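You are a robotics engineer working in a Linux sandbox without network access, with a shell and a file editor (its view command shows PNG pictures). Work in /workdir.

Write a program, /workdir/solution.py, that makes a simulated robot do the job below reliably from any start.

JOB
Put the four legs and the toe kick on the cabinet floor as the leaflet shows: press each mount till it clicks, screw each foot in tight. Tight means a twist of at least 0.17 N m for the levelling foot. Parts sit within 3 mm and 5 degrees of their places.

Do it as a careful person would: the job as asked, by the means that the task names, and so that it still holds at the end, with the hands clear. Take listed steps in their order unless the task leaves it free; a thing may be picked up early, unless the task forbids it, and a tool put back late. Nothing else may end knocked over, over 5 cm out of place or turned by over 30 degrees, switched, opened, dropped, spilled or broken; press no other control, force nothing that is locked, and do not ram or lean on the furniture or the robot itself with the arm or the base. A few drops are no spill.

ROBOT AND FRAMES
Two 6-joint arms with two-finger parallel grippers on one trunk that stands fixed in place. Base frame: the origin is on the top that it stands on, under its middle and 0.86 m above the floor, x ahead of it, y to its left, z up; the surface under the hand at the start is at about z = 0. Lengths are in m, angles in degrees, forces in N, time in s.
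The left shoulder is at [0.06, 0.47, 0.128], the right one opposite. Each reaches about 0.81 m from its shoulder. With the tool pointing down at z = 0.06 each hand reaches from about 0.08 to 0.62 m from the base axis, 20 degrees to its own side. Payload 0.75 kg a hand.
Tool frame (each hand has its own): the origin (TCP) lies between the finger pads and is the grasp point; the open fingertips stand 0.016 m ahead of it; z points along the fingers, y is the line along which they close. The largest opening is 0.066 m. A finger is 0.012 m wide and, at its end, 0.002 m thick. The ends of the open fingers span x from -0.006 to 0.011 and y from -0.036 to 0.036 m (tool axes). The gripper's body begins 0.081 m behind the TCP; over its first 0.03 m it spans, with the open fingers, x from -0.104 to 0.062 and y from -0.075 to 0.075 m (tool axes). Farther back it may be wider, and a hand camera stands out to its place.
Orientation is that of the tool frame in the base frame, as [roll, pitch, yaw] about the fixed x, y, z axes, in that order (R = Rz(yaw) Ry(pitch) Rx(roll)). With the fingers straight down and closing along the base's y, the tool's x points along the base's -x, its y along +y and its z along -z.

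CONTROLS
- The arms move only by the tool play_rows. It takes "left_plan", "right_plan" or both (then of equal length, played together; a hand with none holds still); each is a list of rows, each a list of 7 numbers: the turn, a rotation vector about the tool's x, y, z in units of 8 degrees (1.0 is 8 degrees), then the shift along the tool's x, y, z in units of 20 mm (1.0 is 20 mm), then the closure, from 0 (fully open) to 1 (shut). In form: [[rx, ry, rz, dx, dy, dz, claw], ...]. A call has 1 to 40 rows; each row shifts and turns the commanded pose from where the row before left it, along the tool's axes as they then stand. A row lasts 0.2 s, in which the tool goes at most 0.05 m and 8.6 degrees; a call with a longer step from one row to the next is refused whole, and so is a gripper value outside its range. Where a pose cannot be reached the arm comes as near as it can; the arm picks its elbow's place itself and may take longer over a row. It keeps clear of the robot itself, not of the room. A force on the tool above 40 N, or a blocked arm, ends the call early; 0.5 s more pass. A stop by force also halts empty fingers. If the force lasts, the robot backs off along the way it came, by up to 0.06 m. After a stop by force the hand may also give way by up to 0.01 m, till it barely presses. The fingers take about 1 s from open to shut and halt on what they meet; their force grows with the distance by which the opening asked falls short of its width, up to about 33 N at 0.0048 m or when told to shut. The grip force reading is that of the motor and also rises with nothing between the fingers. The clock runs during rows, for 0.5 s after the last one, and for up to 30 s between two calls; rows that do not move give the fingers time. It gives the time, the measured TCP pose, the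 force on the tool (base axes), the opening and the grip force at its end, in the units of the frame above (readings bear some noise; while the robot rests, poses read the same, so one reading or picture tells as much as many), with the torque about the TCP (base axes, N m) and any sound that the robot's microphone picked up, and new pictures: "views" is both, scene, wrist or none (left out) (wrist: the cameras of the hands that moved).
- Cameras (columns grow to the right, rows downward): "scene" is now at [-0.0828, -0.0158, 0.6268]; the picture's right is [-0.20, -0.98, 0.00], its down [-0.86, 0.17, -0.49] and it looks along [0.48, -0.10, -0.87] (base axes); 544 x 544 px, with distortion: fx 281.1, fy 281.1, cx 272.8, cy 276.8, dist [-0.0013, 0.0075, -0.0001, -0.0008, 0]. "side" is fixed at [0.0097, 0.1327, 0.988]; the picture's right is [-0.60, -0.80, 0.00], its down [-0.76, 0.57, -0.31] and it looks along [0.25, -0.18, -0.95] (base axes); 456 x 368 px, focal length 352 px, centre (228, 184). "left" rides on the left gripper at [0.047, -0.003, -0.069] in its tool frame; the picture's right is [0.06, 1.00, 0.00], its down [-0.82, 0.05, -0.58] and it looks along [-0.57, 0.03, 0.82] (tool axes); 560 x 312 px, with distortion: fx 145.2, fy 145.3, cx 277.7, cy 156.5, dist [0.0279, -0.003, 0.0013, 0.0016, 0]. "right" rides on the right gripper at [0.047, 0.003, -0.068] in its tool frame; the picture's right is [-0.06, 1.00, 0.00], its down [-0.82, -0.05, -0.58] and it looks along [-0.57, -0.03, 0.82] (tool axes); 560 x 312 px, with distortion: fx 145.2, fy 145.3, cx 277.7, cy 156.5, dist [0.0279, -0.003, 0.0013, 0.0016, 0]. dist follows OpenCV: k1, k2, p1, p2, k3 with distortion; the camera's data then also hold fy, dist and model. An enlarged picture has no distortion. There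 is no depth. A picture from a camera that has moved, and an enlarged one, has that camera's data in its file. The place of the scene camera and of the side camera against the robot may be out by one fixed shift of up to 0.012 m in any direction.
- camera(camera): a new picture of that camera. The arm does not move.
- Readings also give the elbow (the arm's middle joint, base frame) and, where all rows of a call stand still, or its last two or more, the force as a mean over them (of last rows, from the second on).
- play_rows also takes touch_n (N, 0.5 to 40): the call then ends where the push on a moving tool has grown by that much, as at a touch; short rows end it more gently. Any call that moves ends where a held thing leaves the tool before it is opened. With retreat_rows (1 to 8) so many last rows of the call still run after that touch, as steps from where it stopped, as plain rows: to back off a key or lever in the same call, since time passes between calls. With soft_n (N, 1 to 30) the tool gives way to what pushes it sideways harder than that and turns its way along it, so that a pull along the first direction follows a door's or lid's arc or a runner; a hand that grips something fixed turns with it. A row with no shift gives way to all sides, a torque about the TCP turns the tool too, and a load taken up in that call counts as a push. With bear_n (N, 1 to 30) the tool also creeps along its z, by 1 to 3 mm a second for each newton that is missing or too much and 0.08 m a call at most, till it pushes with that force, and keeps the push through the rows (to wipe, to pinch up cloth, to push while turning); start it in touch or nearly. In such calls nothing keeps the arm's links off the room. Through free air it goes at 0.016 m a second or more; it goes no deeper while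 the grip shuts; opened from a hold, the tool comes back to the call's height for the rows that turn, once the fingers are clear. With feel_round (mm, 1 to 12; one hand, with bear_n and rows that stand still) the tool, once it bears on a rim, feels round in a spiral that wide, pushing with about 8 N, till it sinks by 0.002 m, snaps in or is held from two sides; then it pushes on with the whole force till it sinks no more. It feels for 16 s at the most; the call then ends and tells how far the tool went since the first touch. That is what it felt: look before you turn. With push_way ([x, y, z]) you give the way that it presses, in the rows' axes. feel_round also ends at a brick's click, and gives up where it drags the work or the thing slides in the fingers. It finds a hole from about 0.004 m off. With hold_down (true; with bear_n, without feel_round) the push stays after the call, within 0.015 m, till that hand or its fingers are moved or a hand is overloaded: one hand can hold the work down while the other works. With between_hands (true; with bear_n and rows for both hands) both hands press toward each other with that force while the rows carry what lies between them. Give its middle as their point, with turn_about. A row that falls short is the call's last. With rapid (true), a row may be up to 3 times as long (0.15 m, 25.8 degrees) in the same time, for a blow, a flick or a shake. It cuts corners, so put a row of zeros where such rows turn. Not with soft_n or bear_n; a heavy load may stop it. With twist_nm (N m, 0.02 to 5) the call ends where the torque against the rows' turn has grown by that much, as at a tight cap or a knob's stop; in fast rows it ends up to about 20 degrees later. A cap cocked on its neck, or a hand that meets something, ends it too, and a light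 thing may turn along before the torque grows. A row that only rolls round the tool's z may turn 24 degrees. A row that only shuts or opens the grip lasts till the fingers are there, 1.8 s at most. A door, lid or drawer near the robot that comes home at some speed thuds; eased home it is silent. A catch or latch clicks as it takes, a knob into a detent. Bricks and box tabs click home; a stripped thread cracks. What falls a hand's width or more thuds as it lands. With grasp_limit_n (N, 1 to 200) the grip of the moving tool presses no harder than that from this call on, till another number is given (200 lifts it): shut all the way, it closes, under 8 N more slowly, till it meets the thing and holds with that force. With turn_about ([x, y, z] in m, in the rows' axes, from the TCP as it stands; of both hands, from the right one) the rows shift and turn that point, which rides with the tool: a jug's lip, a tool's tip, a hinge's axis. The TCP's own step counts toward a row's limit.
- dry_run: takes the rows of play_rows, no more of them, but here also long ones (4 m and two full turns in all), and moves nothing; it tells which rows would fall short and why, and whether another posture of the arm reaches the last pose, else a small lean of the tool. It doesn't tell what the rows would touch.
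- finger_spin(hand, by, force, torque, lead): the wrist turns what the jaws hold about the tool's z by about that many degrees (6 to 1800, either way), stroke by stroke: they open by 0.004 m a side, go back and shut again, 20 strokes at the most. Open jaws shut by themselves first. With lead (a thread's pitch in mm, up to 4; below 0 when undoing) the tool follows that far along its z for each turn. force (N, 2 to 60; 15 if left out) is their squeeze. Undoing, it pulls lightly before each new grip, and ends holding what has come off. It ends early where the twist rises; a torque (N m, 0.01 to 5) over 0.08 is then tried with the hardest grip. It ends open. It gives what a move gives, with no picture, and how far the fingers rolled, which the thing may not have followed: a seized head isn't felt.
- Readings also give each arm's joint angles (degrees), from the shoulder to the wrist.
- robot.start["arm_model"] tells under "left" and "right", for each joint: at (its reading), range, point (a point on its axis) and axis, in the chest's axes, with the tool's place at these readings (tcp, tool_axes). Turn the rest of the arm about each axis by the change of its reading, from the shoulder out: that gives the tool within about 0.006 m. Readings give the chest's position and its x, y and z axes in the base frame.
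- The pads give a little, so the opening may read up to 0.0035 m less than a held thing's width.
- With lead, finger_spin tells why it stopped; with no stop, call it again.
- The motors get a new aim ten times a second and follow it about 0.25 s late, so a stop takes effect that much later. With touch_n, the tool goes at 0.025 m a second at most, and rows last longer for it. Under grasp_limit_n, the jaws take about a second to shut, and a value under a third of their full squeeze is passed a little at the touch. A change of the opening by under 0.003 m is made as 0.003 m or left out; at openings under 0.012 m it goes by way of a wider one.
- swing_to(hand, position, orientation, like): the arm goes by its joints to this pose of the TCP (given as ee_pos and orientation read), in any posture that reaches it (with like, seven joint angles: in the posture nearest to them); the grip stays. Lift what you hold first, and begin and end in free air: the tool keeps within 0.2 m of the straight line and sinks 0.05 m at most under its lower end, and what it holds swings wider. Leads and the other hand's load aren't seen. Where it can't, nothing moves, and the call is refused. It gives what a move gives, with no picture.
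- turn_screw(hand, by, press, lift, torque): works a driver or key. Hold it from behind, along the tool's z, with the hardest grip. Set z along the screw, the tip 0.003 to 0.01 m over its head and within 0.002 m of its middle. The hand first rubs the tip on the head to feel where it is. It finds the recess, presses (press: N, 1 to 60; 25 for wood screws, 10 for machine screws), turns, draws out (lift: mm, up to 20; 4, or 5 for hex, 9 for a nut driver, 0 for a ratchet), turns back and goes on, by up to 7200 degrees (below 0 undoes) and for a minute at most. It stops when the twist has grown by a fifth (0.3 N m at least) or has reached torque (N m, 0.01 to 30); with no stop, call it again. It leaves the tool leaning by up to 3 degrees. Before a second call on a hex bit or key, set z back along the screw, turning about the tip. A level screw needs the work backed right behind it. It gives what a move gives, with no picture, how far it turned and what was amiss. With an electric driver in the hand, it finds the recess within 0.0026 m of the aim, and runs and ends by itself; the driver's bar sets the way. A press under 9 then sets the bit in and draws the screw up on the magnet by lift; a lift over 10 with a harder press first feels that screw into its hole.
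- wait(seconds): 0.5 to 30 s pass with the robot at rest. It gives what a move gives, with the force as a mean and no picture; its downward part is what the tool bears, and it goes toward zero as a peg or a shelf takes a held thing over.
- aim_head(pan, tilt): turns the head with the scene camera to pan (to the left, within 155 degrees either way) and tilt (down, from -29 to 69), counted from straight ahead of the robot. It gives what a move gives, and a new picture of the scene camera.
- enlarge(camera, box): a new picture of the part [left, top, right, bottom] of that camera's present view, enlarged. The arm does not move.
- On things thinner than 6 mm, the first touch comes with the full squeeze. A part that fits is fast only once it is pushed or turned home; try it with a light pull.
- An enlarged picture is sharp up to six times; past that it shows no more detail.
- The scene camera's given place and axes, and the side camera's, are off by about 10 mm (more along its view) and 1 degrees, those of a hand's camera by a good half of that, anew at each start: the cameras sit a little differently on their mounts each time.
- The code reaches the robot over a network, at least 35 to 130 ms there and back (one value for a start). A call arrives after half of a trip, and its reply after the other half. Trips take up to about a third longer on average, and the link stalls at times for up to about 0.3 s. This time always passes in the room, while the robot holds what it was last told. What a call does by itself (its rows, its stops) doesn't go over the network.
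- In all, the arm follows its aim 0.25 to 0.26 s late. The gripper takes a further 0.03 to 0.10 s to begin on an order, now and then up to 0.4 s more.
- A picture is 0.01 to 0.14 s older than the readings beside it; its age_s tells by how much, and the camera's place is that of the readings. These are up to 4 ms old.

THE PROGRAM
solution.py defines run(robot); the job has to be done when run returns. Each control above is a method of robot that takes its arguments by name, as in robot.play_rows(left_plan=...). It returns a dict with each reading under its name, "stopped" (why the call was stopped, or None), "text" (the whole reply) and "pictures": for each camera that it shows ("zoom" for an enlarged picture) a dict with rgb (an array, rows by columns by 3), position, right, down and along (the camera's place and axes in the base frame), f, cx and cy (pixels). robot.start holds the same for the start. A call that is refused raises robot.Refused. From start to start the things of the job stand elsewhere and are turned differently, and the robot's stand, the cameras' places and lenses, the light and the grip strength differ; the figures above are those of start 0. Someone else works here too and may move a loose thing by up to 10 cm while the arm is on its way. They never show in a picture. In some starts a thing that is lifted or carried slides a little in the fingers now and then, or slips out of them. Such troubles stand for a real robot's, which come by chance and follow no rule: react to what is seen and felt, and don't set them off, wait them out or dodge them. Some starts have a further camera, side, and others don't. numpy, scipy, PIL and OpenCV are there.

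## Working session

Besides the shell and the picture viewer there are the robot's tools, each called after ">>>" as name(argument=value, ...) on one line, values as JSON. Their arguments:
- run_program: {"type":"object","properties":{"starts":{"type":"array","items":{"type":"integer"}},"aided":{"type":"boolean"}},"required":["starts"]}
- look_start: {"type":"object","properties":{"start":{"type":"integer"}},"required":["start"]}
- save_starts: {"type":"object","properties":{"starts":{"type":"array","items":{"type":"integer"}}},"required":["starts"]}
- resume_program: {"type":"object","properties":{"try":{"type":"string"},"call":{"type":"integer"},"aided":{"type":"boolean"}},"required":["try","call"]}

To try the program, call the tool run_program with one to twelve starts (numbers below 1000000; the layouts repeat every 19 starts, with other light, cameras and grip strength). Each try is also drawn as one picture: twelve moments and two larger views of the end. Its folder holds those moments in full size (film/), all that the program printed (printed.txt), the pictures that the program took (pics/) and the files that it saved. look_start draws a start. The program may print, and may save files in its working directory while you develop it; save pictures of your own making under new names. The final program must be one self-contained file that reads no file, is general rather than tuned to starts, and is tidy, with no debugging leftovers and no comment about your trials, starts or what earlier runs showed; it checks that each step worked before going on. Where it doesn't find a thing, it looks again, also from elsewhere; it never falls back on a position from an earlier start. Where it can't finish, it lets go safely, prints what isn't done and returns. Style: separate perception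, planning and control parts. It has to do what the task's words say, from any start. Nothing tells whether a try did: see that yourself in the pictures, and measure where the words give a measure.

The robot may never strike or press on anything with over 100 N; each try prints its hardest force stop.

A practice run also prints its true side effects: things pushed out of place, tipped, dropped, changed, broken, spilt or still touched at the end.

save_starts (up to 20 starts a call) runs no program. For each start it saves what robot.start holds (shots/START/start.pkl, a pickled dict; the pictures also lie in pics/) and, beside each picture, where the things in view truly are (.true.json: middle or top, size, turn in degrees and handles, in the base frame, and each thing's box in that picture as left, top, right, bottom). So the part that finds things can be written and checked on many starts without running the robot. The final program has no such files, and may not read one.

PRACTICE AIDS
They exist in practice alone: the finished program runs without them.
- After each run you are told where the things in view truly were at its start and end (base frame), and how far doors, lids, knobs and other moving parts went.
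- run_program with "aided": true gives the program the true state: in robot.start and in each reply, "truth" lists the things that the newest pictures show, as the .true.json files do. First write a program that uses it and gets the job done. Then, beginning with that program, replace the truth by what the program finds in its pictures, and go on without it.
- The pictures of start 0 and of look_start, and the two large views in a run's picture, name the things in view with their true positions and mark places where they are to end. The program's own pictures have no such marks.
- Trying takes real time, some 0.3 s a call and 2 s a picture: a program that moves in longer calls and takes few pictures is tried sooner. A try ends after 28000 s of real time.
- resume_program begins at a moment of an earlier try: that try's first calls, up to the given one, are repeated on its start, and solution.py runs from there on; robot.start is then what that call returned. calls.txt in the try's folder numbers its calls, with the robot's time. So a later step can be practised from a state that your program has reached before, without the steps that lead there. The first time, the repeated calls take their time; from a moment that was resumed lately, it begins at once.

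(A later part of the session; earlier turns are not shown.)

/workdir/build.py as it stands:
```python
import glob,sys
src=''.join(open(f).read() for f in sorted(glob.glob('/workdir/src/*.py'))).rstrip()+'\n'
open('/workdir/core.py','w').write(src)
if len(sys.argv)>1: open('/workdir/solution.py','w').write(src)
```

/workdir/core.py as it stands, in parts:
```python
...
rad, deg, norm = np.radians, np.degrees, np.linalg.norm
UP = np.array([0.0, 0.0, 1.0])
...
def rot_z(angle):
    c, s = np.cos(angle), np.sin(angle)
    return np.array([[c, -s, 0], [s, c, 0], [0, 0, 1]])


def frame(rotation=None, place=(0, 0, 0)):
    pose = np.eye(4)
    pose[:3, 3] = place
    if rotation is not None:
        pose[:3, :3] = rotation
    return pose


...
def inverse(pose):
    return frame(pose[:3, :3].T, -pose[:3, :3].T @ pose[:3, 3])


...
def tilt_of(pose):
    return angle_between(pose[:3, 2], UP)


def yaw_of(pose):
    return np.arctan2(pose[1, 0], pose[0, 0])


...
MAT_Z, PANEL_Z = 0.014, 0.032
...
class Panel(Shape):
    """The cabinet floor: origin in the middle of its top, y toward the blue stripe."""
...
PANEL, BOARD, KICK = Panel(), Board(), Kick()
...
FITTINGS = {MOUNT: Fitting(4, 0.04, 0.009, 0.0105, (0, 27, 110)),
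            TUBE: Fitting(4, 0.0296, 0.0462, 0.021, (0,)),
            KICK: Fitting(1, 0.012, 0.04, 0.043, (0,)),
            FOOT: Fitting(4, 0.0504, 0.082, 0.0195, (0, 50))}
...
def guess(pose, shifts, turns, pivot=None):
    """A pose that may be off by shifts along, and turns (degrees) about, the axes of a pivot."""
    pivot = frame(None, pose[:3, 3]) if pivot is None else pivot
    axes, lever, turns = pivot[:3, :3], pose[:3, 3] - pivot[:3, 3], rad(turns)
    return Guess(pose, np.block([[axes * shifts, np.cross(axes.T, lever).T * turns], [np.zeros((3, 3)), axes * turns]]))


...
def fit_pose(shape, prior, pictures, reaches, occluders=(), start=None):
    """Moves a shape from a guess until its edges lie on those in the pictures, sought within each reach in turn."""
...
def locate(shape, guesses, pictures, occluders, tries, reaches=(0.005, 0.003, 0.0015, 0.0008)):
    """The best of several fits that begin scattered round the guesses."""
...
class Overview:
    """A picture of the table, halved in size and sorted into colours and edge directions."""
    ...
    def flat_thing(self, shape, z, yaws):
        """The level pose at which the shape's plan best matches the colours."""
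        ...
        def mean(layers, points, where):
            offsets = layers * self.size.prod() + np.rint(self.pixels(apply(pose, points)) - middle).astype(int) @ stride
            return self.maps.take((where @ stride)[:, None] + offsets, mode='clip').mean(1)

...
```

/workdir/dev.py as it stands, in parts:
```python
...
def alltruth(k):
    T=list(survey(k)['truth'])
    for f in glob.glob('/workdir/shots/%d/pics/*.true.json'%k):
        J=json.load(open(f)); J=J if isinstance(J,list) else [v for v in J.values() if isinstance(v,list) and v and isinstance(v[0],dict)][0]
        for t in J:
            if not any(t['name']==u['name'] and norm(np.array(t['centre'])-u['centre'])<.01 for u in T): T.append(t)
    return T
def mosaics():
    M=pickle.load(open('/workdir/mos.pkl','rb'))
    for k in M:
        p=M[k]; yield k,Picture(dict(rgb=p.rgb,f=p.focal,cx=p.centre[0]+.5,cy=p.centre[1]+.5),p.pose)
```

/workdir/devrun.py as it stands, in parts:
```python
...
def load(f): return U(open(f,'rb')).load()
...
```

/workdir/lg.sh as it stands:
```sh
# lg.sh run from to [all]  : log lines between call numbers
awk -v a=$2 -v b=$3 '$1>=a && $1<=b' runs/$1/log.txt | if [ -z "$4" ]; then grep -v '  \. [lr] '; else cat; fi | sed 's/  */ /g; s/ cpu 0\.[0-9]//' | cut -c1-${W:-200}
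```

```bash
cd /workdir; cat footlog.py; python footlog.py 029_start0 029_start11 029_start2 029_start7 | cut -c1-260; W=150 sh lg.sh 029_start2 500 560 all | grep -v "relax\|withdraw\|grip " | head -70
```

```text
# per foot: rel yaw (foot - tube) history, deg to go = (drop-in rel - rel) with sign
import devrun,glob,sys,numpy as np
from devrun import *
for run in sys.argv[1:]:
  H={}
  for f in sorted(glob.glob('runs/%s/ov/*_foot.pkl'%run)):
    D=load(f); T=D['truth']
    if not T or D['who']!='at_placed': continue
    for t in T:
        if 'foot' in t['name'] and .11<t['centre'][2]<.126 and norm(np.array(t['centre'][:2])-D['pose'][:2,3])<.03:
            y=[u['yaw'] for u in T if 'tube' in u['name'] and norm(np.array(u['centre'][:2])-t['centre'][:2])<.02]
            key=min([k for k in H if norm(np.array(k)-t['centre'][:2])<.04],default=tuple(t['centre'][:2]))
            if y: H.setdefault(key,[]).append((int(f[-13:-9]),(t['yaw']-y[0])%360,t['centre'][2]*1000,D['pose'][2,3]*1000,y[0]))
  for k,h in H.items():
    r0=h[0][1]; out=[]
    for n,r,z,zs,y in h:
        a=(r-r0+180)%360-180; a+=360*round(((z-114)*120-a)/360); s='%d(%.1f)'%(a,zs-114)
        if not out or out[-1].split('(')[0]!=s.split('(')[0] or 1: out.append(s)
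    print(run[4:],h[0][0],'to go:',' '.join(out[1:]))
start0 593 to go: 1080(9.7) 752(7.0) 423(4.6) 94(1.7) 1(1.2) 0(0.9) 0(0.2)
start0 679 to go: 1080(9.2) 756(6.8) 443(4.4) 117(1.3) 20(0.9) 15(0.5) 14(0.4) 4(0.4) 4(0.3) 1(0.5) 1(0.3) 1(0.1)
start0 812 to go: 1080(8.9) 751(6.9) 422(3.8) 93(1.3) -6(0.7) -10(0.3) -11(0.5) -15(0.7) -15(0.6)
start0 923 to go: 1080(9.2) 753(7.1) 428(4.0) 102(1.4) 20(0.6) 16(0.5) 15(0.6) 2(0.4) 2(0.5) 0(0.3) 0(0.4) -1(0.2) 0(0.4) 0(0.1)
start11 502 to go: 1080(9.4) 753(7.0) 425(4.1) 98(1.5) 20(0.9) 14(0.4) 14(0.7) 11(0.5) 0(0.3) 0(0.3) 3(0.3) 2(0.1) 2(0.4)
start11 634 to go: 1080(9.2) 754(7.0) 429(4.0) 106(1.3) 19(0.7) 15(0.3) 5(0.2) 4(0.4) 1(0.2) 0(0.3) 2(0.2) 0(0.2) 0(0.4)
start11 778 to go: 1080(8.9) 755(6.7) 430(4.0) 103(1.3) 16(0.4) 16(0.2) 1(0.2) 0(0.2) 0(-0.2) 0(-0.1) 0(0.1)
start11 905 to go: 1080(8.6) 757(6.3) 439(3.6) 129(1.3) 21(0.1) 14(-0.1) 11(-0.2) 2(-0.4) 1(-0.1) 1(-0.3) 0(-0.3) 0(-0.2) 0(-0.5)
start2 506 to go: 1080(8.5) 750(6.2) 421(3.5) 92(0.9) 8(-0.4) 7(-0.3) 7(-0.4)
start2 593 to go: 1080(9.1) 755(6.6) 436(4.1) 109(1.4) 2(0.3) 1(0.4) -7(0.3) -7(0.1) -7(0.1) -14(0.2) -16(0.2) -16(0.2)
start2 732 to go: 1080(9.4) 753(6.7) 427(4.1) 102(1.6) 20(1.1) 18(0.8) 16(0.6) 0(0.5) 1(0.6) -1(0.5) -1(0.6) -1(0.3)
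start2 868 to go: 1080(9.8) 754(7.2) 428(4.5) 106(1.8) 20(1.2) 18(0.5) 17(0.9) 6(0.9) 6(0.6) 6(0.5) 0(0.5) 0(0.4) 0(0.4) 0(0.3) 0(0.5)
start7 500 to go: 1080(8.5) 751(5.8) 421(3.2) 93(0.4) 5(-0.5) 2(-0.3) 2(-0.4)
start7 596 to go: 1080(9.2) 750(6.8) 423(4.4) 101(1.4) 6(0.8) 0(0.7) 0(0.5) -1(0.6) -13(0.2) -14(0.3) -14(0.2)
start7 722 to go: 1080(9.0) 752(7.0) 426(3.9) 98(1.3) 12(0.3) 10(0.5) 10(0.1) -1(0.2) 0(0.0) -1(0.2) -1(0.2) -1(0.2)
start7 852 to go: 1080(9.5) 754(6.8) 428(4.5) 103(2.3) 20(0.9) 16(1.2) 16(0.7) 0(1.0) -1(0.6) 0(0.5) 0(0.4) 0(0.6) 0(0.6) 0(0.3)
 500 553.0 . l 2 [263.4 64. 144.6] 0.6° q6 71 F [ 0.9 -0.2 1.1] tz 0.02 gap 50.0 
 501 553.0 LOC in_hand foot share 0.79/86 at [264. 64.1 122.6] tilt 0.4 d [-0. -0. -0.] 0.0° TRUE [262. 60. 123.] tilt 0 yaw -126.0 err [ 2. 4.1 -0.4]
 501 553.0 let_go left 0.066 
 502 554.2 . l 2 [263.3 63.9 144.6] 0.6° q6 71 F [ 1.9 -2.3 2.4] tz -0.07 gap 50.0 
 503 555.2 . l 1 [263.5 63.5 144.6] 0.7° q6 71 F [ 1.1 -2.8 1.1] tz -0.08 gap 66.0 
 504 557.1 . l 7 [261.1 63.5 197.1] 0.9° q6 71 F [-0.5 -0.9 -3.9] tz 0.02 gap 66.0 
 504 557.1 check_seat left foot3 
 505 557.1 LOC at_panel panel share 1.00/42 at [344.6 -34.8 31.8] tilt 0.0 d [-0.4 -0.3 -0.2] 0.0° TRUE [342. -40. 23.] tilt 0 yaw -90.0 err [ 2.6 5.2
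 506 557.1 LOC at_placed foot share 0.76/86 at [263.8 63.8 122.5] tilt 0.3 d [-0. 0.1 0.1] 0.4° TRUE [262. 60. 123.] tilt 0 yaw -126.0 err [ 1.8 3.8 -
 506 557.1 == STEP foot home 9 placed 10
 506 557.1 screw_in foot3 
 506 557.1 plan stroke [left -2.88 330]
 507 566.0 . l 40 [265.6 63.9 224.9] 0.4° q6 -154 F [-3.7 8.6 -4.5] tz -0.06 gap 66.0 
 508 568.0 . l 7 [265.7 63.6 225. ] 0.4° q6 -165 F [-1.2 2.1 -1.3] tz -0.03 gap 66.0 
 508 568.0 check_seat left foot3 
 509 568.0 LOC at_panel panel share 1.00/34 at [344.5 -34.6 32. ] tilt 0.0 d [-0. 0.1 0. ] 0.0° TRUE [342. -40. 23.] tilt 0 yaw -90.0 err [2.5 5.4 0. 
 510 568.0 LOC at_placed foot share 0.76/89 at [264.1 65.1 122.5] tilt 0.3 d [ 0.1 1.2 -0.1] 0.3° TRUE [262. 60. 123.] tilt 0 yaw -126.0 err [ 2.1 5.1
 511 569.9 . l 5 [262.6 65.2 169.8] 0.4° q6 -165 F [ 4.5 -10.3 2.7] tz 0.06 gap 66.0 
 511 569.9 close_in left [264.1 65.1 144.5]/0°/-78 0.025 
 511 569.9 approach [264.1 65.1 144.5]/0°/-78 [0.0, -0.0, 0.025] 3 0.001 
 512 570.9 . l 2 [265.2 65.7 161.7] 0.3° q6 -165 F [-0.1 -1. 4.4] tz -0.07 gap 66.0 
 513 571.8 . l 2 [263.6 64.5 152.6] 0.4° q6 -165 F [ 0.1 -2.1 2.9] tz 0.07 gap 66.0 
 514 572.8 . l 2 [265.4 66.1 143.4] 0.4° q6 -165 F [-0.2 -1. 1.5] tz -0.06 gap 66.0 
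 515 573.7 . l 2 [265.3 66.3 143.6] 0.5° q6 -165 F [-3. 10.1 -2.2] tz -0.07 gap 66.0 
 516 574.7 . l 2 [264.8 65.1 144. ] 0.4° q6 -165 F [-2.6 8.4 -1.8] tz 0.0 gap 66.0 
 517 576.4 . l 1 [264.3 64.8 143.8] 0.5° q6 -165 F [-1.2 4.5 0.5] tz 0.1 gap 50.5 
 517 576.4 push [0.0, -0.0, -16.0] 
 518 577.9 . l 5 [264.4 64.6 143.6] 0.5° q6 -165 F [ 0.9 -0.8 19.2] tz 0.05 gap 50.5 
 519 582.1 . l 18 [264.7 64.1 140.9] 0.6° q6 164 F [ 0.8 1.4 14.9] tz 0.11 gap 50.5 
 520 583.0 . l 2 [264.7 64.1 141.1] 0.6° q6 164 F [-0.6 0.4 0.2] tz 0.05 gap 50.5 
 521 584.0 . l 1 [264.6 64.1 141.1] 0.6° q6 164 F [-0.9 1.5 -1.6] tz 0.08 gap 66.0 
 522 587.7 . l 16 [264.8 64.4 141.4] 0.6° q6 -165 F [-0.9 2.2 -1.9] tz -0.11 gap 66.0 
 523 587.7 LOC at_placed foot share 0.76/86 at [264.2 65.2 120.2] tilt 0.3 d [ 0.3 1.3 -2.4] 0.3° TRUE [262. 59. 121.] tilt 0 yaw -96.0 err [ 2.2 6.2 
 524 589.6 . l 1 [264.6 64.3 141.4] 0.6° q6 -165 F [-0.9 0.2 -0.2] tz 0.06 gap 50.3 
 524 589.6 push [0.0, -0.0, -16.0] 
 525 591.2 . l 5 [264.7 64.3 141.3] 0.6° q6 -165 F [-1.1 2.6 11.7] tz -0.01 gap 50.3 
 526 595.4 . l 18 [264.6 64.4 138.5] 0.6° q6 164 F [-2.3 4.6 9. ] tz 0.09 gap 50.0 
 527 596.3 . l 2 [264.6 64.3 138.7] 0.6° q6 164 F [-0.3 -0.4 -0.7] tz 0.08 gap 50.0 
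 528 597.3 . l 1 [265.6 63.7 138.5] 0.5° q6 165 F [ 1.7 -3. 0.5] tz 0.01 gap 66.0 
 529 601.0 . l 16 [265.1 63.8 138.6] 0.4° q6 -165 F [-0.1 1.4 -1.2] tz -0.08 gap 66.0 
 530 601.0 LOC at_placed foot share 0.81/93 at [264.2 65. 117.5] tilt 0.6 d [ 0.3 1.1 -2.7] 0.6° TRUE [262. 59. 118.] tilt 0 yaw -65.0 err [ 2.2 6. -0
 531 602.2 . l 2 [264.3 65.4 136.5] 0.8° q6 -165 F [ 4.7 -9.9 2. ] tz -0.06 gap 66.0 
 532 603.1 . l 2 [264.1 65.6 136.9] 0.9° q6 -165 F [ 1.6 -1. -3.4] tz 0.02 gap 66.0 
 533 604.1 . l 2 [264.3 65.4 138.2] 0.8° q6 -165 F [-0.8 -0.3 -4.3] tz 0.02 gap 66.0 
 534 605.8 . l 1 [264.6 65. 138.9] 0.7° q6 -165 F [ 2. -2.3 -0.4] tz 0.01 gap 50.0 
 534 605.8 push [0.0, -0.0, -16.0] 
 535 607.3 . l 5 [264.7 65. 138.7] 0.7° q6 -165 F [ 1.2 -1.6 8.9] tz 0.0 gap 50.0 
 536 612.3 . l 18 [264.4 64.4 136.2] 0.6° q6 165 F [ 3. -4.6 6. ] tz 0.06 gap 50.0 
 537 613.2 . l 2 [264.4 64.5 136.3] 0.6° q6 164 F [0. 0.2 0.1] tz 0.1 gap 50.0 
 538 614.2 . l 1 [264.3 64.4 136.3] 0.6° q6 165 F [-0.3 0.2 -1.3] tz 0.06 gap 66.0 
 539 618.0 . l 16 [264.6 63.9 136.4] 0.4° q6 -165 F [-1. 1.6 -0.7] tz -0.08 gap 66.0 
 540 618.0 LOC at_placed foot share 0.73/82 at [264.7 64.9 114.9] tilt 0.3 d [ 0.7 1. -2.6] 0.3° TRUE [262. 59. 115.] tilt 1 yaw -35.0 err [ 2.7 5.9 -
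 541 619.2 . l 2 [264.3 64.5 135.8] 0.6° q6 -165 F [ 3.4 -8.2 0.1] tz -0.02 gap 66.0 
 542 620.8 . l 1 [264.5 64.8 135.8] 0.5° q6 -165 F [ 4. -9.5 2.3] tz -0.11 gap 50.5 
 542 620.8 push [1.35, -2.679, -22.0] 
 543 622.4 . l 5 [264.7 65. 135.5] 0.2° q6 -165 F [-0.9 0.8 16.8] tz -0.04 gap 50.5 
 544 625.7 . l 20 [265.3 65. 134.9] 0.2° q6 -78 F [ 1.8 -2.1 1.5] tz -0.24 gap 50.5 stopped in row 9 (left hand): the torque grew by the amount asked;
 545 626.7 . l 2 [265.3 65.1 134.9] 0.2° q6 -78 F [ 1.4 -1.6 1.7] tz -0.19 gap 50.5 
 546 627.6 . l 1 [265.4 64.7 134.8] 0.1° q6 -78 F [ 1.3 -3.5 0.9] tz -0.07 gap 66.0 
 547 629.2 . l 5 [265.2 64.7 134.9] 0.1° q6 -165 F [-0.1 0.2 0. ] tz -0.09 gap 66.0 
 548 629.2 LOC at_placed foot share 0.75/85 at [264. 65.8 113.6] tilt 0.4 d [ 0.1 1.8 -1.3] 0.4° TRUE [261. 60. 114.] tilt 0 yaw -121.0 err [ 3. 5.8 -
 549 630.4 . l 2 [264.7 65.4 133.8] 0.3° q6 -165 F [ 4.4 -7.4 1. ] tz -0.1 gap 66.0 
 550 631.4 . l 2 [264.3 66.7 132.4] 0.6° q6 -165 F [ 4.3 -8.5 0.2] tz -0.07 gap 66.0 
 551 632.3 . l 2 [264.1 67. 132.6] 0.6° q6 -165 F [ 1.2 -1. -3.3] tz 0.08 gap 66.0 
 552 633.8 . l 1 [264.1 66.9 132.8] 0.6° q6 -165 F [ 1.4 -2. -0.7] tz -0.06 gap 50.5 
 552 633.8 push [1.35, -2.679, -22.0] 
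 553 635.4 . l 5 [264.3 66.6 132.6] 0.5° q6 -165 F [ 0.1 3.6 13.6] tz -0.1 gap 50.5 
 554 636.4 . l 6 [264.4 66.5 132.7] 0.4° q6 -158 F [ 0.9 -0.6 0.5] tz -0.25 gap 50.5 stopped in row 3 (left hand): the torque grew by the amount asked
 555 637.4 . l 2 [264.4 66.5 132.7] 0.4° q6 -159 F [-0.2 -1. -0.2] tz -0.17 gap 50.5 
 556 638.3 . l 1 [264.5 66.1 132.8] 0.3° q6 -159 F [ 1.5 -2.8 0.6] tz -0.06 gap 66.0 
```

```bash
cd /workdir; cat all8.sh t8.py t11.py dev.py | cut -c1-220; ls lay | head -3; ls runs/029_start1/ov/*survey.pkl
```

```text
export OMP_NUM_THREADS=1; python build.py && (python t8.py 0 1 2 3 4 5 6 7 8 > a1.txt & python t8.py 9 10 11 12 13 14 15 16 17 18 > a2.txt; wait; cat a1.txt a2.txt)
from dev import *
import time,sys
ks=[int(x) for x in sys.argv[1:]] or range(19); ims=[]
for k,p in mosaics():
    if k not in ks: continue
    T=alltruth(k); t0=time.time(); O=Overview(p)
    G=O.flat_thing(PANEL,PANEL_Z,rad(np.arange(0,360,3)))
    F,sh,n=fit_pose(PANEL,guess(G,.03,2.3),[p],(.02,.012,.006,.003,.0015,.001))
    t=[t for t in T if 'panel' in t['name']][0]; Tp=frame(rot_z(rad(t['yaw'])),np.r_[t['centre'][:2],.032]); e=difference(F,Tp); p.pose=Tp@inverse(F)@p.pose
    G=O.flat_thing(BOARD,MAT_Z,rad(np.arange(-30,31,2)))
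    B,bs,n=fit_pose(BOARD,guess(G,[.02,.02,3e-4],[.06,.06,3]),[p],(.012,.006,.003,.002),[Body(PANEL,Tp)])
    print(k,end=' ')
    tb=Table(); tb.panel=Body(PANEL,Tp); tb.board=Body(BOARD,B)
    found=Search(O,tb).run([]); print('t %.1f'%(time.time()-t0),len(found),'minq %.2f'%min(f.quality for f in found),'panel share %.2f'%sh)
    pickle.dump((Tp,B,[(f.shape.name,f.pose) for f in found]),open('lay/%d.pkl'%k,'wb'))
    for f in found:
        c=f.place if f.shape is not KICK else apply(f.pose,[0,.0145,0])
        t=min([t for t in T if f.shape.name in t['name']],key=lambda t:norm(c-t['centre'])); d=(c-t['centre'])*1000; dt=tilt_of(f.pose)-t['tilt']
        if norm(d)>7 or abs(dt)>13 or f.quality<.45: print('    ',f.shape.name,'q %.2f'%f.quality,t['centre'],t['tilt'],d.round(),'dtilt %.0f'%dt)
    for t in T:
        if t['name'] in ('leg mount','leg tube','levelling foot') and min(norm(f.place-t['centre']) for f in found)>.03: print('    MISSING',t['name'],t['centre'],t['tilt'])
from dev import *
import core,time,sys
SH={s.name:s for s in FITTINGS}
st=pickle.load(open('shots/0/start.pkl','rb'))
class R:
    start=st
    class Refused(Exception): pass
class FArm(Arm):
    def __init__(s,side):
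        Arm.__init__(s,R,side); s.g=.066; s.job=None; s.dist=0
    @property
    def gap(s):
        h=s.job.table.held.get(s.side)
        return FITTINGS[h.shape].width-.001 if h else FULL_GAP*(1-s.claw)
    def command(s,aims,**o):
        s.aim=aims[-1].copy(); return True
    def follow(s,path,**o):
        s.dist+=len(path)*.2+.7
        s.joints=path[-1].copy(); s.read_pose=s.model.read_pose(s.joints); s.aim=s.joints.copy(); return True
    def settle(s,goal,*a): return 0
    def press(s,goal,most,*a):
        if most!=30: s.follow([s.model.joints(goal)])
        s.heard+='snap'
    def relax(s): pass
    def push(s,f): pass
    def roll(s,angle,*a,**o):
        s.joints[5]+=rad(angle); return 'twist_nm' not in o
    def grip(s,o): s.set_opening(o)
    def holds(s,shape): return True
class FEyes:
    def __getattr__(s,n): return lambda *a,**k: True
class FJob(Job):
    def __init__(s,k):
        s.failures=Trouble,R.Refused; s.fumbles=0; s.arms={h:FArm(h) for h in SIDES}; s.table=t=Table(); s.eyes=FEyes(); s.planner=Planner(t,s.arms); s.calibrated=set(SIDES)
        for a in s.arms.values(): a.job=s
        Tp,B,L=pickle.load(open('lay/%d.pkl'%k,'rb')); t.panel=Body(PANEL,Tp); t.board=Body(BOARD,B); t.loose=[Body(SH[n],p) for n,p in L]
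        s.log=[]
        print(k,'views',[len(list(s.planner.panel_views(h))) for h in SIDES],'shift',s.planner.panel_shift())
    def pick(s,b,seats):
        t0=time.process_time(); m=s.planner.pick(b,seats); dt=time.process_time()-t0
        s.log.append('%s:%s%.1f/%d°(%.1fs)'%(b[0].shape.name[:1 if b[0].shape is not KICK else 5] if b else '-',m.side and m.side[0],m.cost,180-tilt_of(m.pose) if m.side else 0,dt))
        Job.pick(s,b,seats)
    def set_down(s,a,m):
        s.log.append('DOWN%d°'%tilt_of(m.pose@s.table.held[a.side].pose)); Job.set_down(s,a,m)
    def insert(s,a,m):
        s.log.append('>%d/%d°'%(m.aim.hole,180-tilt_of(m.pose))); Job.insert(s,a,m)
    def screw_in(s,seat):
        side,f,n=s.planner.stroke(seat); s.log.append('S%s%d'%(side[0],n)); Job.screw_in(s,seat)
    def shift_panel(s):
        s.log.append('SHIFT'); Job.shift_panel(s)
if __name__=='__main__':
  for k in [int(x) for x in sys.argv[1:]]:
    t0=time.process_time(); j=FJob(k)
    import io,contextlib
    b=io.StringIO()
    with contextlib.redirect_stdout(b): j.run()
    out=[l for l in b.getvalue().splitlines() if not l.endswith('done')]
    print('  ',' '.join(j.log)); print('   cpu %.0f move %.0f'%(time.process_time()-t0,sum(a.dist for a in j.arms.values())),out[:2],out[-3:] if len(out)>2 else '',flush=True)
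from core import *
import pickle,os
from PIL import Image
np.set_printoptions(suppress=True,precision=2,linewidth=200)
def down(p,yaw=0,pitch=0,roll=0): return frame(rot_z(rad(yaw))@rot_y(np.pi)@rot_y(rad(pitch))@rot([rad(roll),0,0]),p)
def calposes(m,side,c):
    sh=m.shoulder[:2]; az=np.arctan2(*(c[:2]-sh)[::-1]); out=[]
    for spin,pitch,roll,z in [(0,0,0,.21),(80,0,0,.17),(70,22,-18,.17),(0,32,0,.16),(-70,22,18,.17),(-85,0,0,.17),(-20,-18,0,.19)]:
        R=rot_z(az)@rot_y(-rad(pitch))@rot([rad(roll),0,0])@rot_y(np.pi)@rot_z(rad(spin*SIDES[side]))
        look=R@[-.2,0,1]; p=np.r_[c[:2],.032]-look/-look[2]*(z+.069-.032)-R@[.047,0,-.069]
        p[0]=np.clip(p[0],.15,.40); p[2]=z
        for k in range(40):
            q=m.read_joints(frame(R,p))
            if q is not None and q[2]>rad(35): break
            p[:2]+=(sh-p[:2])/norm(sh-p[:2])*.01
        out.append(q)
    return out
def park(a): return a.model.read_joints(down([0.24,-0.42*SIDES[a.side],0.28],16*SIDES[a.side]))
def overlay(pic,bodies,occ=(),scale=2,gamma=.7):
    im=cv2.resize((255*(pic.rgb/255.)**gamma).astype(np.uint8),None,fx=scale,fy=scale,interpolation=cv2.INTER_CUBIC)
    for k,b in enumerate(bodies):
        P=apply(b.pose,b.shape.edges(apply(inverse(b.pose),pic.eye))[0]); ok=pic.local(P)[:,2]>.01
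        for o in occ: ok&=~o.hides(P,pic.eye)
        for u,v in pic.project(P[ok]):
            if abs(u)<5000 and abs(v)<5000: cv2.circle(im,(int(round((u+.5)*scale-.5)),int(round((v+.5)*scale-.5))),1,((255,0,0),(0,255,0),(0,255,255),(255,255,0))[k%4],-1)
    return im
def tile(ims,cols,out='/workdir/view/a.png'):
    h=max(i.shape[0] for i in ims); w=max(i.shape[1] for i in ims); W=np.zeros((h*((len(ims)+cols-1)//cols),w*cols,3),np.uint8)
    for k,i in enumerate(ims): W[k//cols*h:k//cols*h+i.shape[0],k%cols*w:k%cols*w+i.shape[1]]=i
    Image.fromarray(W).save(out)
def show(a,tag=''):
    r=a.reply;h=a.side; T=a.pose
    print(tag,'t',r['time'],'p',T[:3,3]*1000,'z',deg(T[:2,2]),'F',r[h+'_ft_force'],r[h+'_wrist_torque'],'gap',r[h+'_finger_gap'],r[h+'_grasp_force'],r['stopped'],{k:v for k,v in r.items() if not k.startswith(('left_','ri
def dev_calibrate(a,Tp):
    S=[]; corr=np.eye(4)
    for q in calposes(a.model,a.side,Tp[:3,3]):
        a.sweep(q); pics=[a.picture(b) for b in ([0,0,560,312],[130,0,430,167])]; nom=pics[0].pose; best=None
        for k in range(5):
            c=corr@frame(rot(np.random.randn(3)*.04*(k>0)))
            for p in pics: p.pose=nom@c
            T,sh,n=fit_pose(PANEL,Tp,pics,(.02,.012,.006,.003,.001,.0005),np.r_[[.05]*3,[.1]*3])
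            if best is None or n>best[0]: best=(n,sh,Tp@inverse(T)@pics[0].pose)
            if sh>.6: break
        if best[0]>150: S.append((a.joints,best[2])); corr=inverse(nom)@best[2]
    print(a.side,'cal',a.model.calibrate(S)*1000,deg(a.model.offsets),a.model.shift*1000,a.model.camera[:3,3]*1000)
def truth(r,name): return [t for t in r['truth'] if name in t['name']]
def save_state(arms,name,**k): pickle.dump(dict(arms={h:{x:getattr(a,x) for x in('model','claw','heading','aim')} for h,a in arms.items()},**k),open('/workdir/st_%s.pkl'%name,'wb'))
def load_state(robot,name):
    D=pickle.load(open('/workdir/st_%s.pkl'%name,'rb')); arms={}
    for h,d in D['arms'].items():
        a=Arm.__new__(Arm); a.robot=robot; a.side=h; a.__dict__.update(d); a.take(robot.start); arms[h]=a
    return arms,D
class Rec:
    def __init__(s): s.L=[]
    def __call__(s,a,tag,boxes=([0,0,560,312],[190,90,370,190])):
        pics=[a.picture(b) for b in boxes]
        for p in pics: p.smooth=None
        s.L.append(dict(tag=tag,side=a.side,pose=a.pose,gap=a.gap,pics=pics,truth=a.reply.get('truth'))); pickle.dump(s.L,open('rec.pkl','wb'))
def loadrec(d):
    L=pickle.load(open('/workdir/runs/%s/rec.pkl'%d,'rb'))
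    for e in L:
        for p in e['pics']: p.smooth=cv2.GaussianBlur(p.rgb.astype(np.float32),(0,0),.9)
    return L
def goto(a,T):
    a.sweep(a.model.joints(T)); m=a.settle(T); return m
import glob
def survey(k): return pickle.load(open([f for f in glob.glob('/workdir/runs/00[678]_start%d/log.pkl'%k)][0],'rb'))
def dev_pick(a,G,rec=None,up=.09):
    goto(a,shifted(G,[0,0,up])); a.line(shifted(G,[0,0,.03])); a.settle(shifted(G,[0,0,.03]))
    if rec: rec(a,'hover')
    a.line(G,.006); a.settle(G,.001); a.grip(1)
    if rec: rec(a,'grip')
    a.line(shifted(G,[0,0,up]))
def dev_over(a,G,rec=None,up=.06):
    goto(a,shifted(G,[0,0,up])); a.line(shifted(G,[0,0,.004])); a.settle(shifted(G,[0,0,.004]))
    if rec: rec(a,'over')
def holdpose(c,az,p,z=.098,back=.004):
    R=rot_z(rad(az))@rot_y(rad(90+p)); return frame(R,np.r_[c[:2],z]-R[:,2]*back)
def snap(robot,p,name,w=110,cam='scene'):
    d=robot.camera(camera=cam)['pictures'][cam]; u,v=Picture(d).project(np.array(p)); n=d['rgb'].shape
    u=int(np.clip(u-w/2,0,n[1]-w-1)); v=int(np.clip(v-w/2,0,n[0]-w-1))
    z=robot.enlarge(camera=cam,box=[u,v,u+w,v+w])['pictures']['zoom']; Image.fromarray((255*(z['rgb']/255.)**.6).astype(np.uint8)).save(name+'.png')
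import json
def alltruth(k):
    T=list(survey(k)['truth'])
    for f in glob.glob('/workdir/shots/%d/pics/*.true.json'%k):
        J=json.load(open(f)); J=J if isinstance(J,list) else [v for v in J.values() if isinstance(v,list) and v and isinstance(v[0],dict)][0]
        for t in J:
            if not any(t['name']==u['name'] and norm(np.array(t['centre'])-u['centre'])<.01 for u in T): T.append(t)
    return T
def mosaics():
    M=pickle.load(open('/workdir/mos.pkl','rb'))
    for k in M:
        p=M[k]; yield k,Picture(dict(rgb=p.rgb,f=p.focal,cx=p.centre[0]+.5,cy=p.centre[1]+.5),p.pose)
0.pkl
1.pkl
10.pkl
runs/029_start1/ov/0011_survey.pkl
runs/029_start1/ov/0161_survey.pkl
runs/029_start1/ov/0245_survey.pkl
runs/029_start1/ov/0309_survey.pkl
runs/029_start1/ov/0318_survey.pkl
```

```bash
cd /workdir; export OMP_NUM_THREADS=1; cat > t14.py <<'E'
from dev import *
import core,sys
SH={s.name:s for s in FITTINGS}
old=Panel.contours
def both(self,eye):
    L=[]
    for k,(p,t) in enumerate(self.sides):
        facing=(eye-p[0])@np.cross(t[0],UP)>0
        if k%2 or not facing: L.append((p,t,-1))
        if facing: L.append((p-.0175*UP,t,-1))
    return L
def none(self,eye):
    return [(p,t,-1) for p,t in self.sides if (eye-p[0])@np.cross(t[0],UP)<0]
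def low(self,eye):
    return [(p-.0175*UP*((eye-p[0])@np.cross(t[0],UP)>0),t,-1) for p,t in self.sides]
for k,p in mosaics():
    T=alltruth(k); O=Overview(p); G=O.flat_thing(PANEL,PANEL_Z,rad(np.arange(0,360,3))); P0=p.pose.copy()
    t=[t for t in T if 'panel' in t['name']][0]; Tp=frame(rot_z(rad(t['yaw'])),np.r_[t['centre'][:2],.032])
    _,B,L=pickle.load(open('lay/%d.pkl'%k,'rb')); out=[]
    for f in (old,both,none,low):
        Panel.contours=f; p.pose=P0
        F,sh,n=locate(PANEL,[guess(G,.012,1.5)],[p],[],6,(.02,.012,.006,.003,.0015,.001)) if f is not old else fit_pose(PANEL,guess(G,.03,2.3),[p],(.02,.012,.006,.003,.0015,.001))
        p.pose=Tp@inverse(F)@p.pose; E=[]
        for n_,pose in L:
            s=SH[n_]
            if s is KICK or tilt_of(pose)>7: continue
            t=min([t for t in T if s.name in t['name']],key=lambda t:norm(pose[:3,3]-t['centre']))
            if t['tilt']>3: continue
            g=guess(frame(None,t['centre']),[.005,.005,1e-4],.1); r=locate(s,[g],[p],[],5,(.005,.003,.002,.0015))
            if r.share>.6: E.append(norm(r.pose[:3,3]-t['centre'])*1000)
        out.append('%.2f e %.1f/%.1f'%(sh,np.mean(E),max(E)))
    print(k,round(deg(yaw_of(Tp))),' | '.join(out),flush=True)
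E
python t14.py
```

```text
0 -90 0.97 e 0.4/0.7 | 0.97 e 0.3/0.6 | 0.97 e 0.4/0.7 | 0.97 e 0.3/0.6
1 -180 0.74 e 3.0/4.8 | 0.97 e 0.3/0.6 | 0.97 e 0.4/0.6 | 0.97 e 0.4/0.5
2 -90 0.97 e 0.4/0.6 | 0.97 e 0.3/0.5 | 0.97 e 0.4/0.6 | 0.97 e 0.3/0.5
3 -90 0.97 e 0.3/0.5 | 0.97 e 0.3/0.5 | 0.97 e 0.4/0.5 | 0.97 e 0.3/0.5
4 -90 0.96 e 0.6/0.7 | 0.97 e 0.5/0.7 | 0.96 e 0.5/0.7 | 0.97 e 0.5/0.7
5 81 0.96 e 2.4/3.1 | 0.96 e 2.3/3.1 | 0.96 e 2.4/3.1 | 0.96 e 2.3/3.1
6 -92 0.97 e 1.3/2.1 | 0.98 e 1.3/2.0 | 0.97 e 1.3/2.1 | 0.98 e 1.3/2.0
7 -92 0.92 e 0.9/1.5 | 0.93 e 0.9/1.4 | 0.92 e 0.9/1.4 | 0.93 e 0.9/1.4
8 -91 0.96 e 1.3/1.9 | 0.97 e 1.3/1.8 | 0.96 e 1.3/1.9 | 0.97 e 1.3/1.8
9 178 0.97 e 0.9/1.4 | 0.98 e 0.9/1.4 | 0.97 e 1.0/1.5 | 0.98 e 1.0/1.4
10 90 0.95 e 0.9/1.7 | 0.96 e 0.9/1.6 | 0.95 e 0.9/1.7 | 0.96 e 0.9/1.6
11 -90 0.97 e 0.4/0.5 | 0.97 e 0.4/0.5 | 0.97 e 0.4/0.5 | 0.97 e 0.4/0.5
12 -91 0.97 e 1.7/3.1 | 0.98 e 1.7/3.0 | 0.97 e 1.7/3.1 | 0.98 e 1.7/3.0
13 -90 0.97 e 0.7/1.3 | 0.97 e 0.7/1.3 | 0.97 e 0.7/1.3 | 0.97 e 0.7/1.3
14 -90 0.97 e 1.9/2.6 | 0.97 e 1.9/2.6 | 0.97 e 1.9/2.6 | 0.97 e 1.9/2.6
15 -90 0.97 e 0.4/0.7 | 0.98 e 0.3/0.7 | 0.97 e 0.4/0.6 | 0.98 e 0.3/0.7
16 -91 0.97 e 0.7/1.4 | 0.97 e 0.7/1.3 | 0.97 e 0.7/1.4 | 0.97 e 0.7/1.3
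17 -90 0.96 e 0.8/1.1 | 0.96 e 0.8/1.1 | 0.96 e 0.8/1.1 | 0.96 e 0.8/1.1
18 -89 0.97 e 0.7/1.2 | 0.97 e 0.7/1.2 | 0.97 e 0.6/1.2 | 0.97 e 0.7/1.2
```

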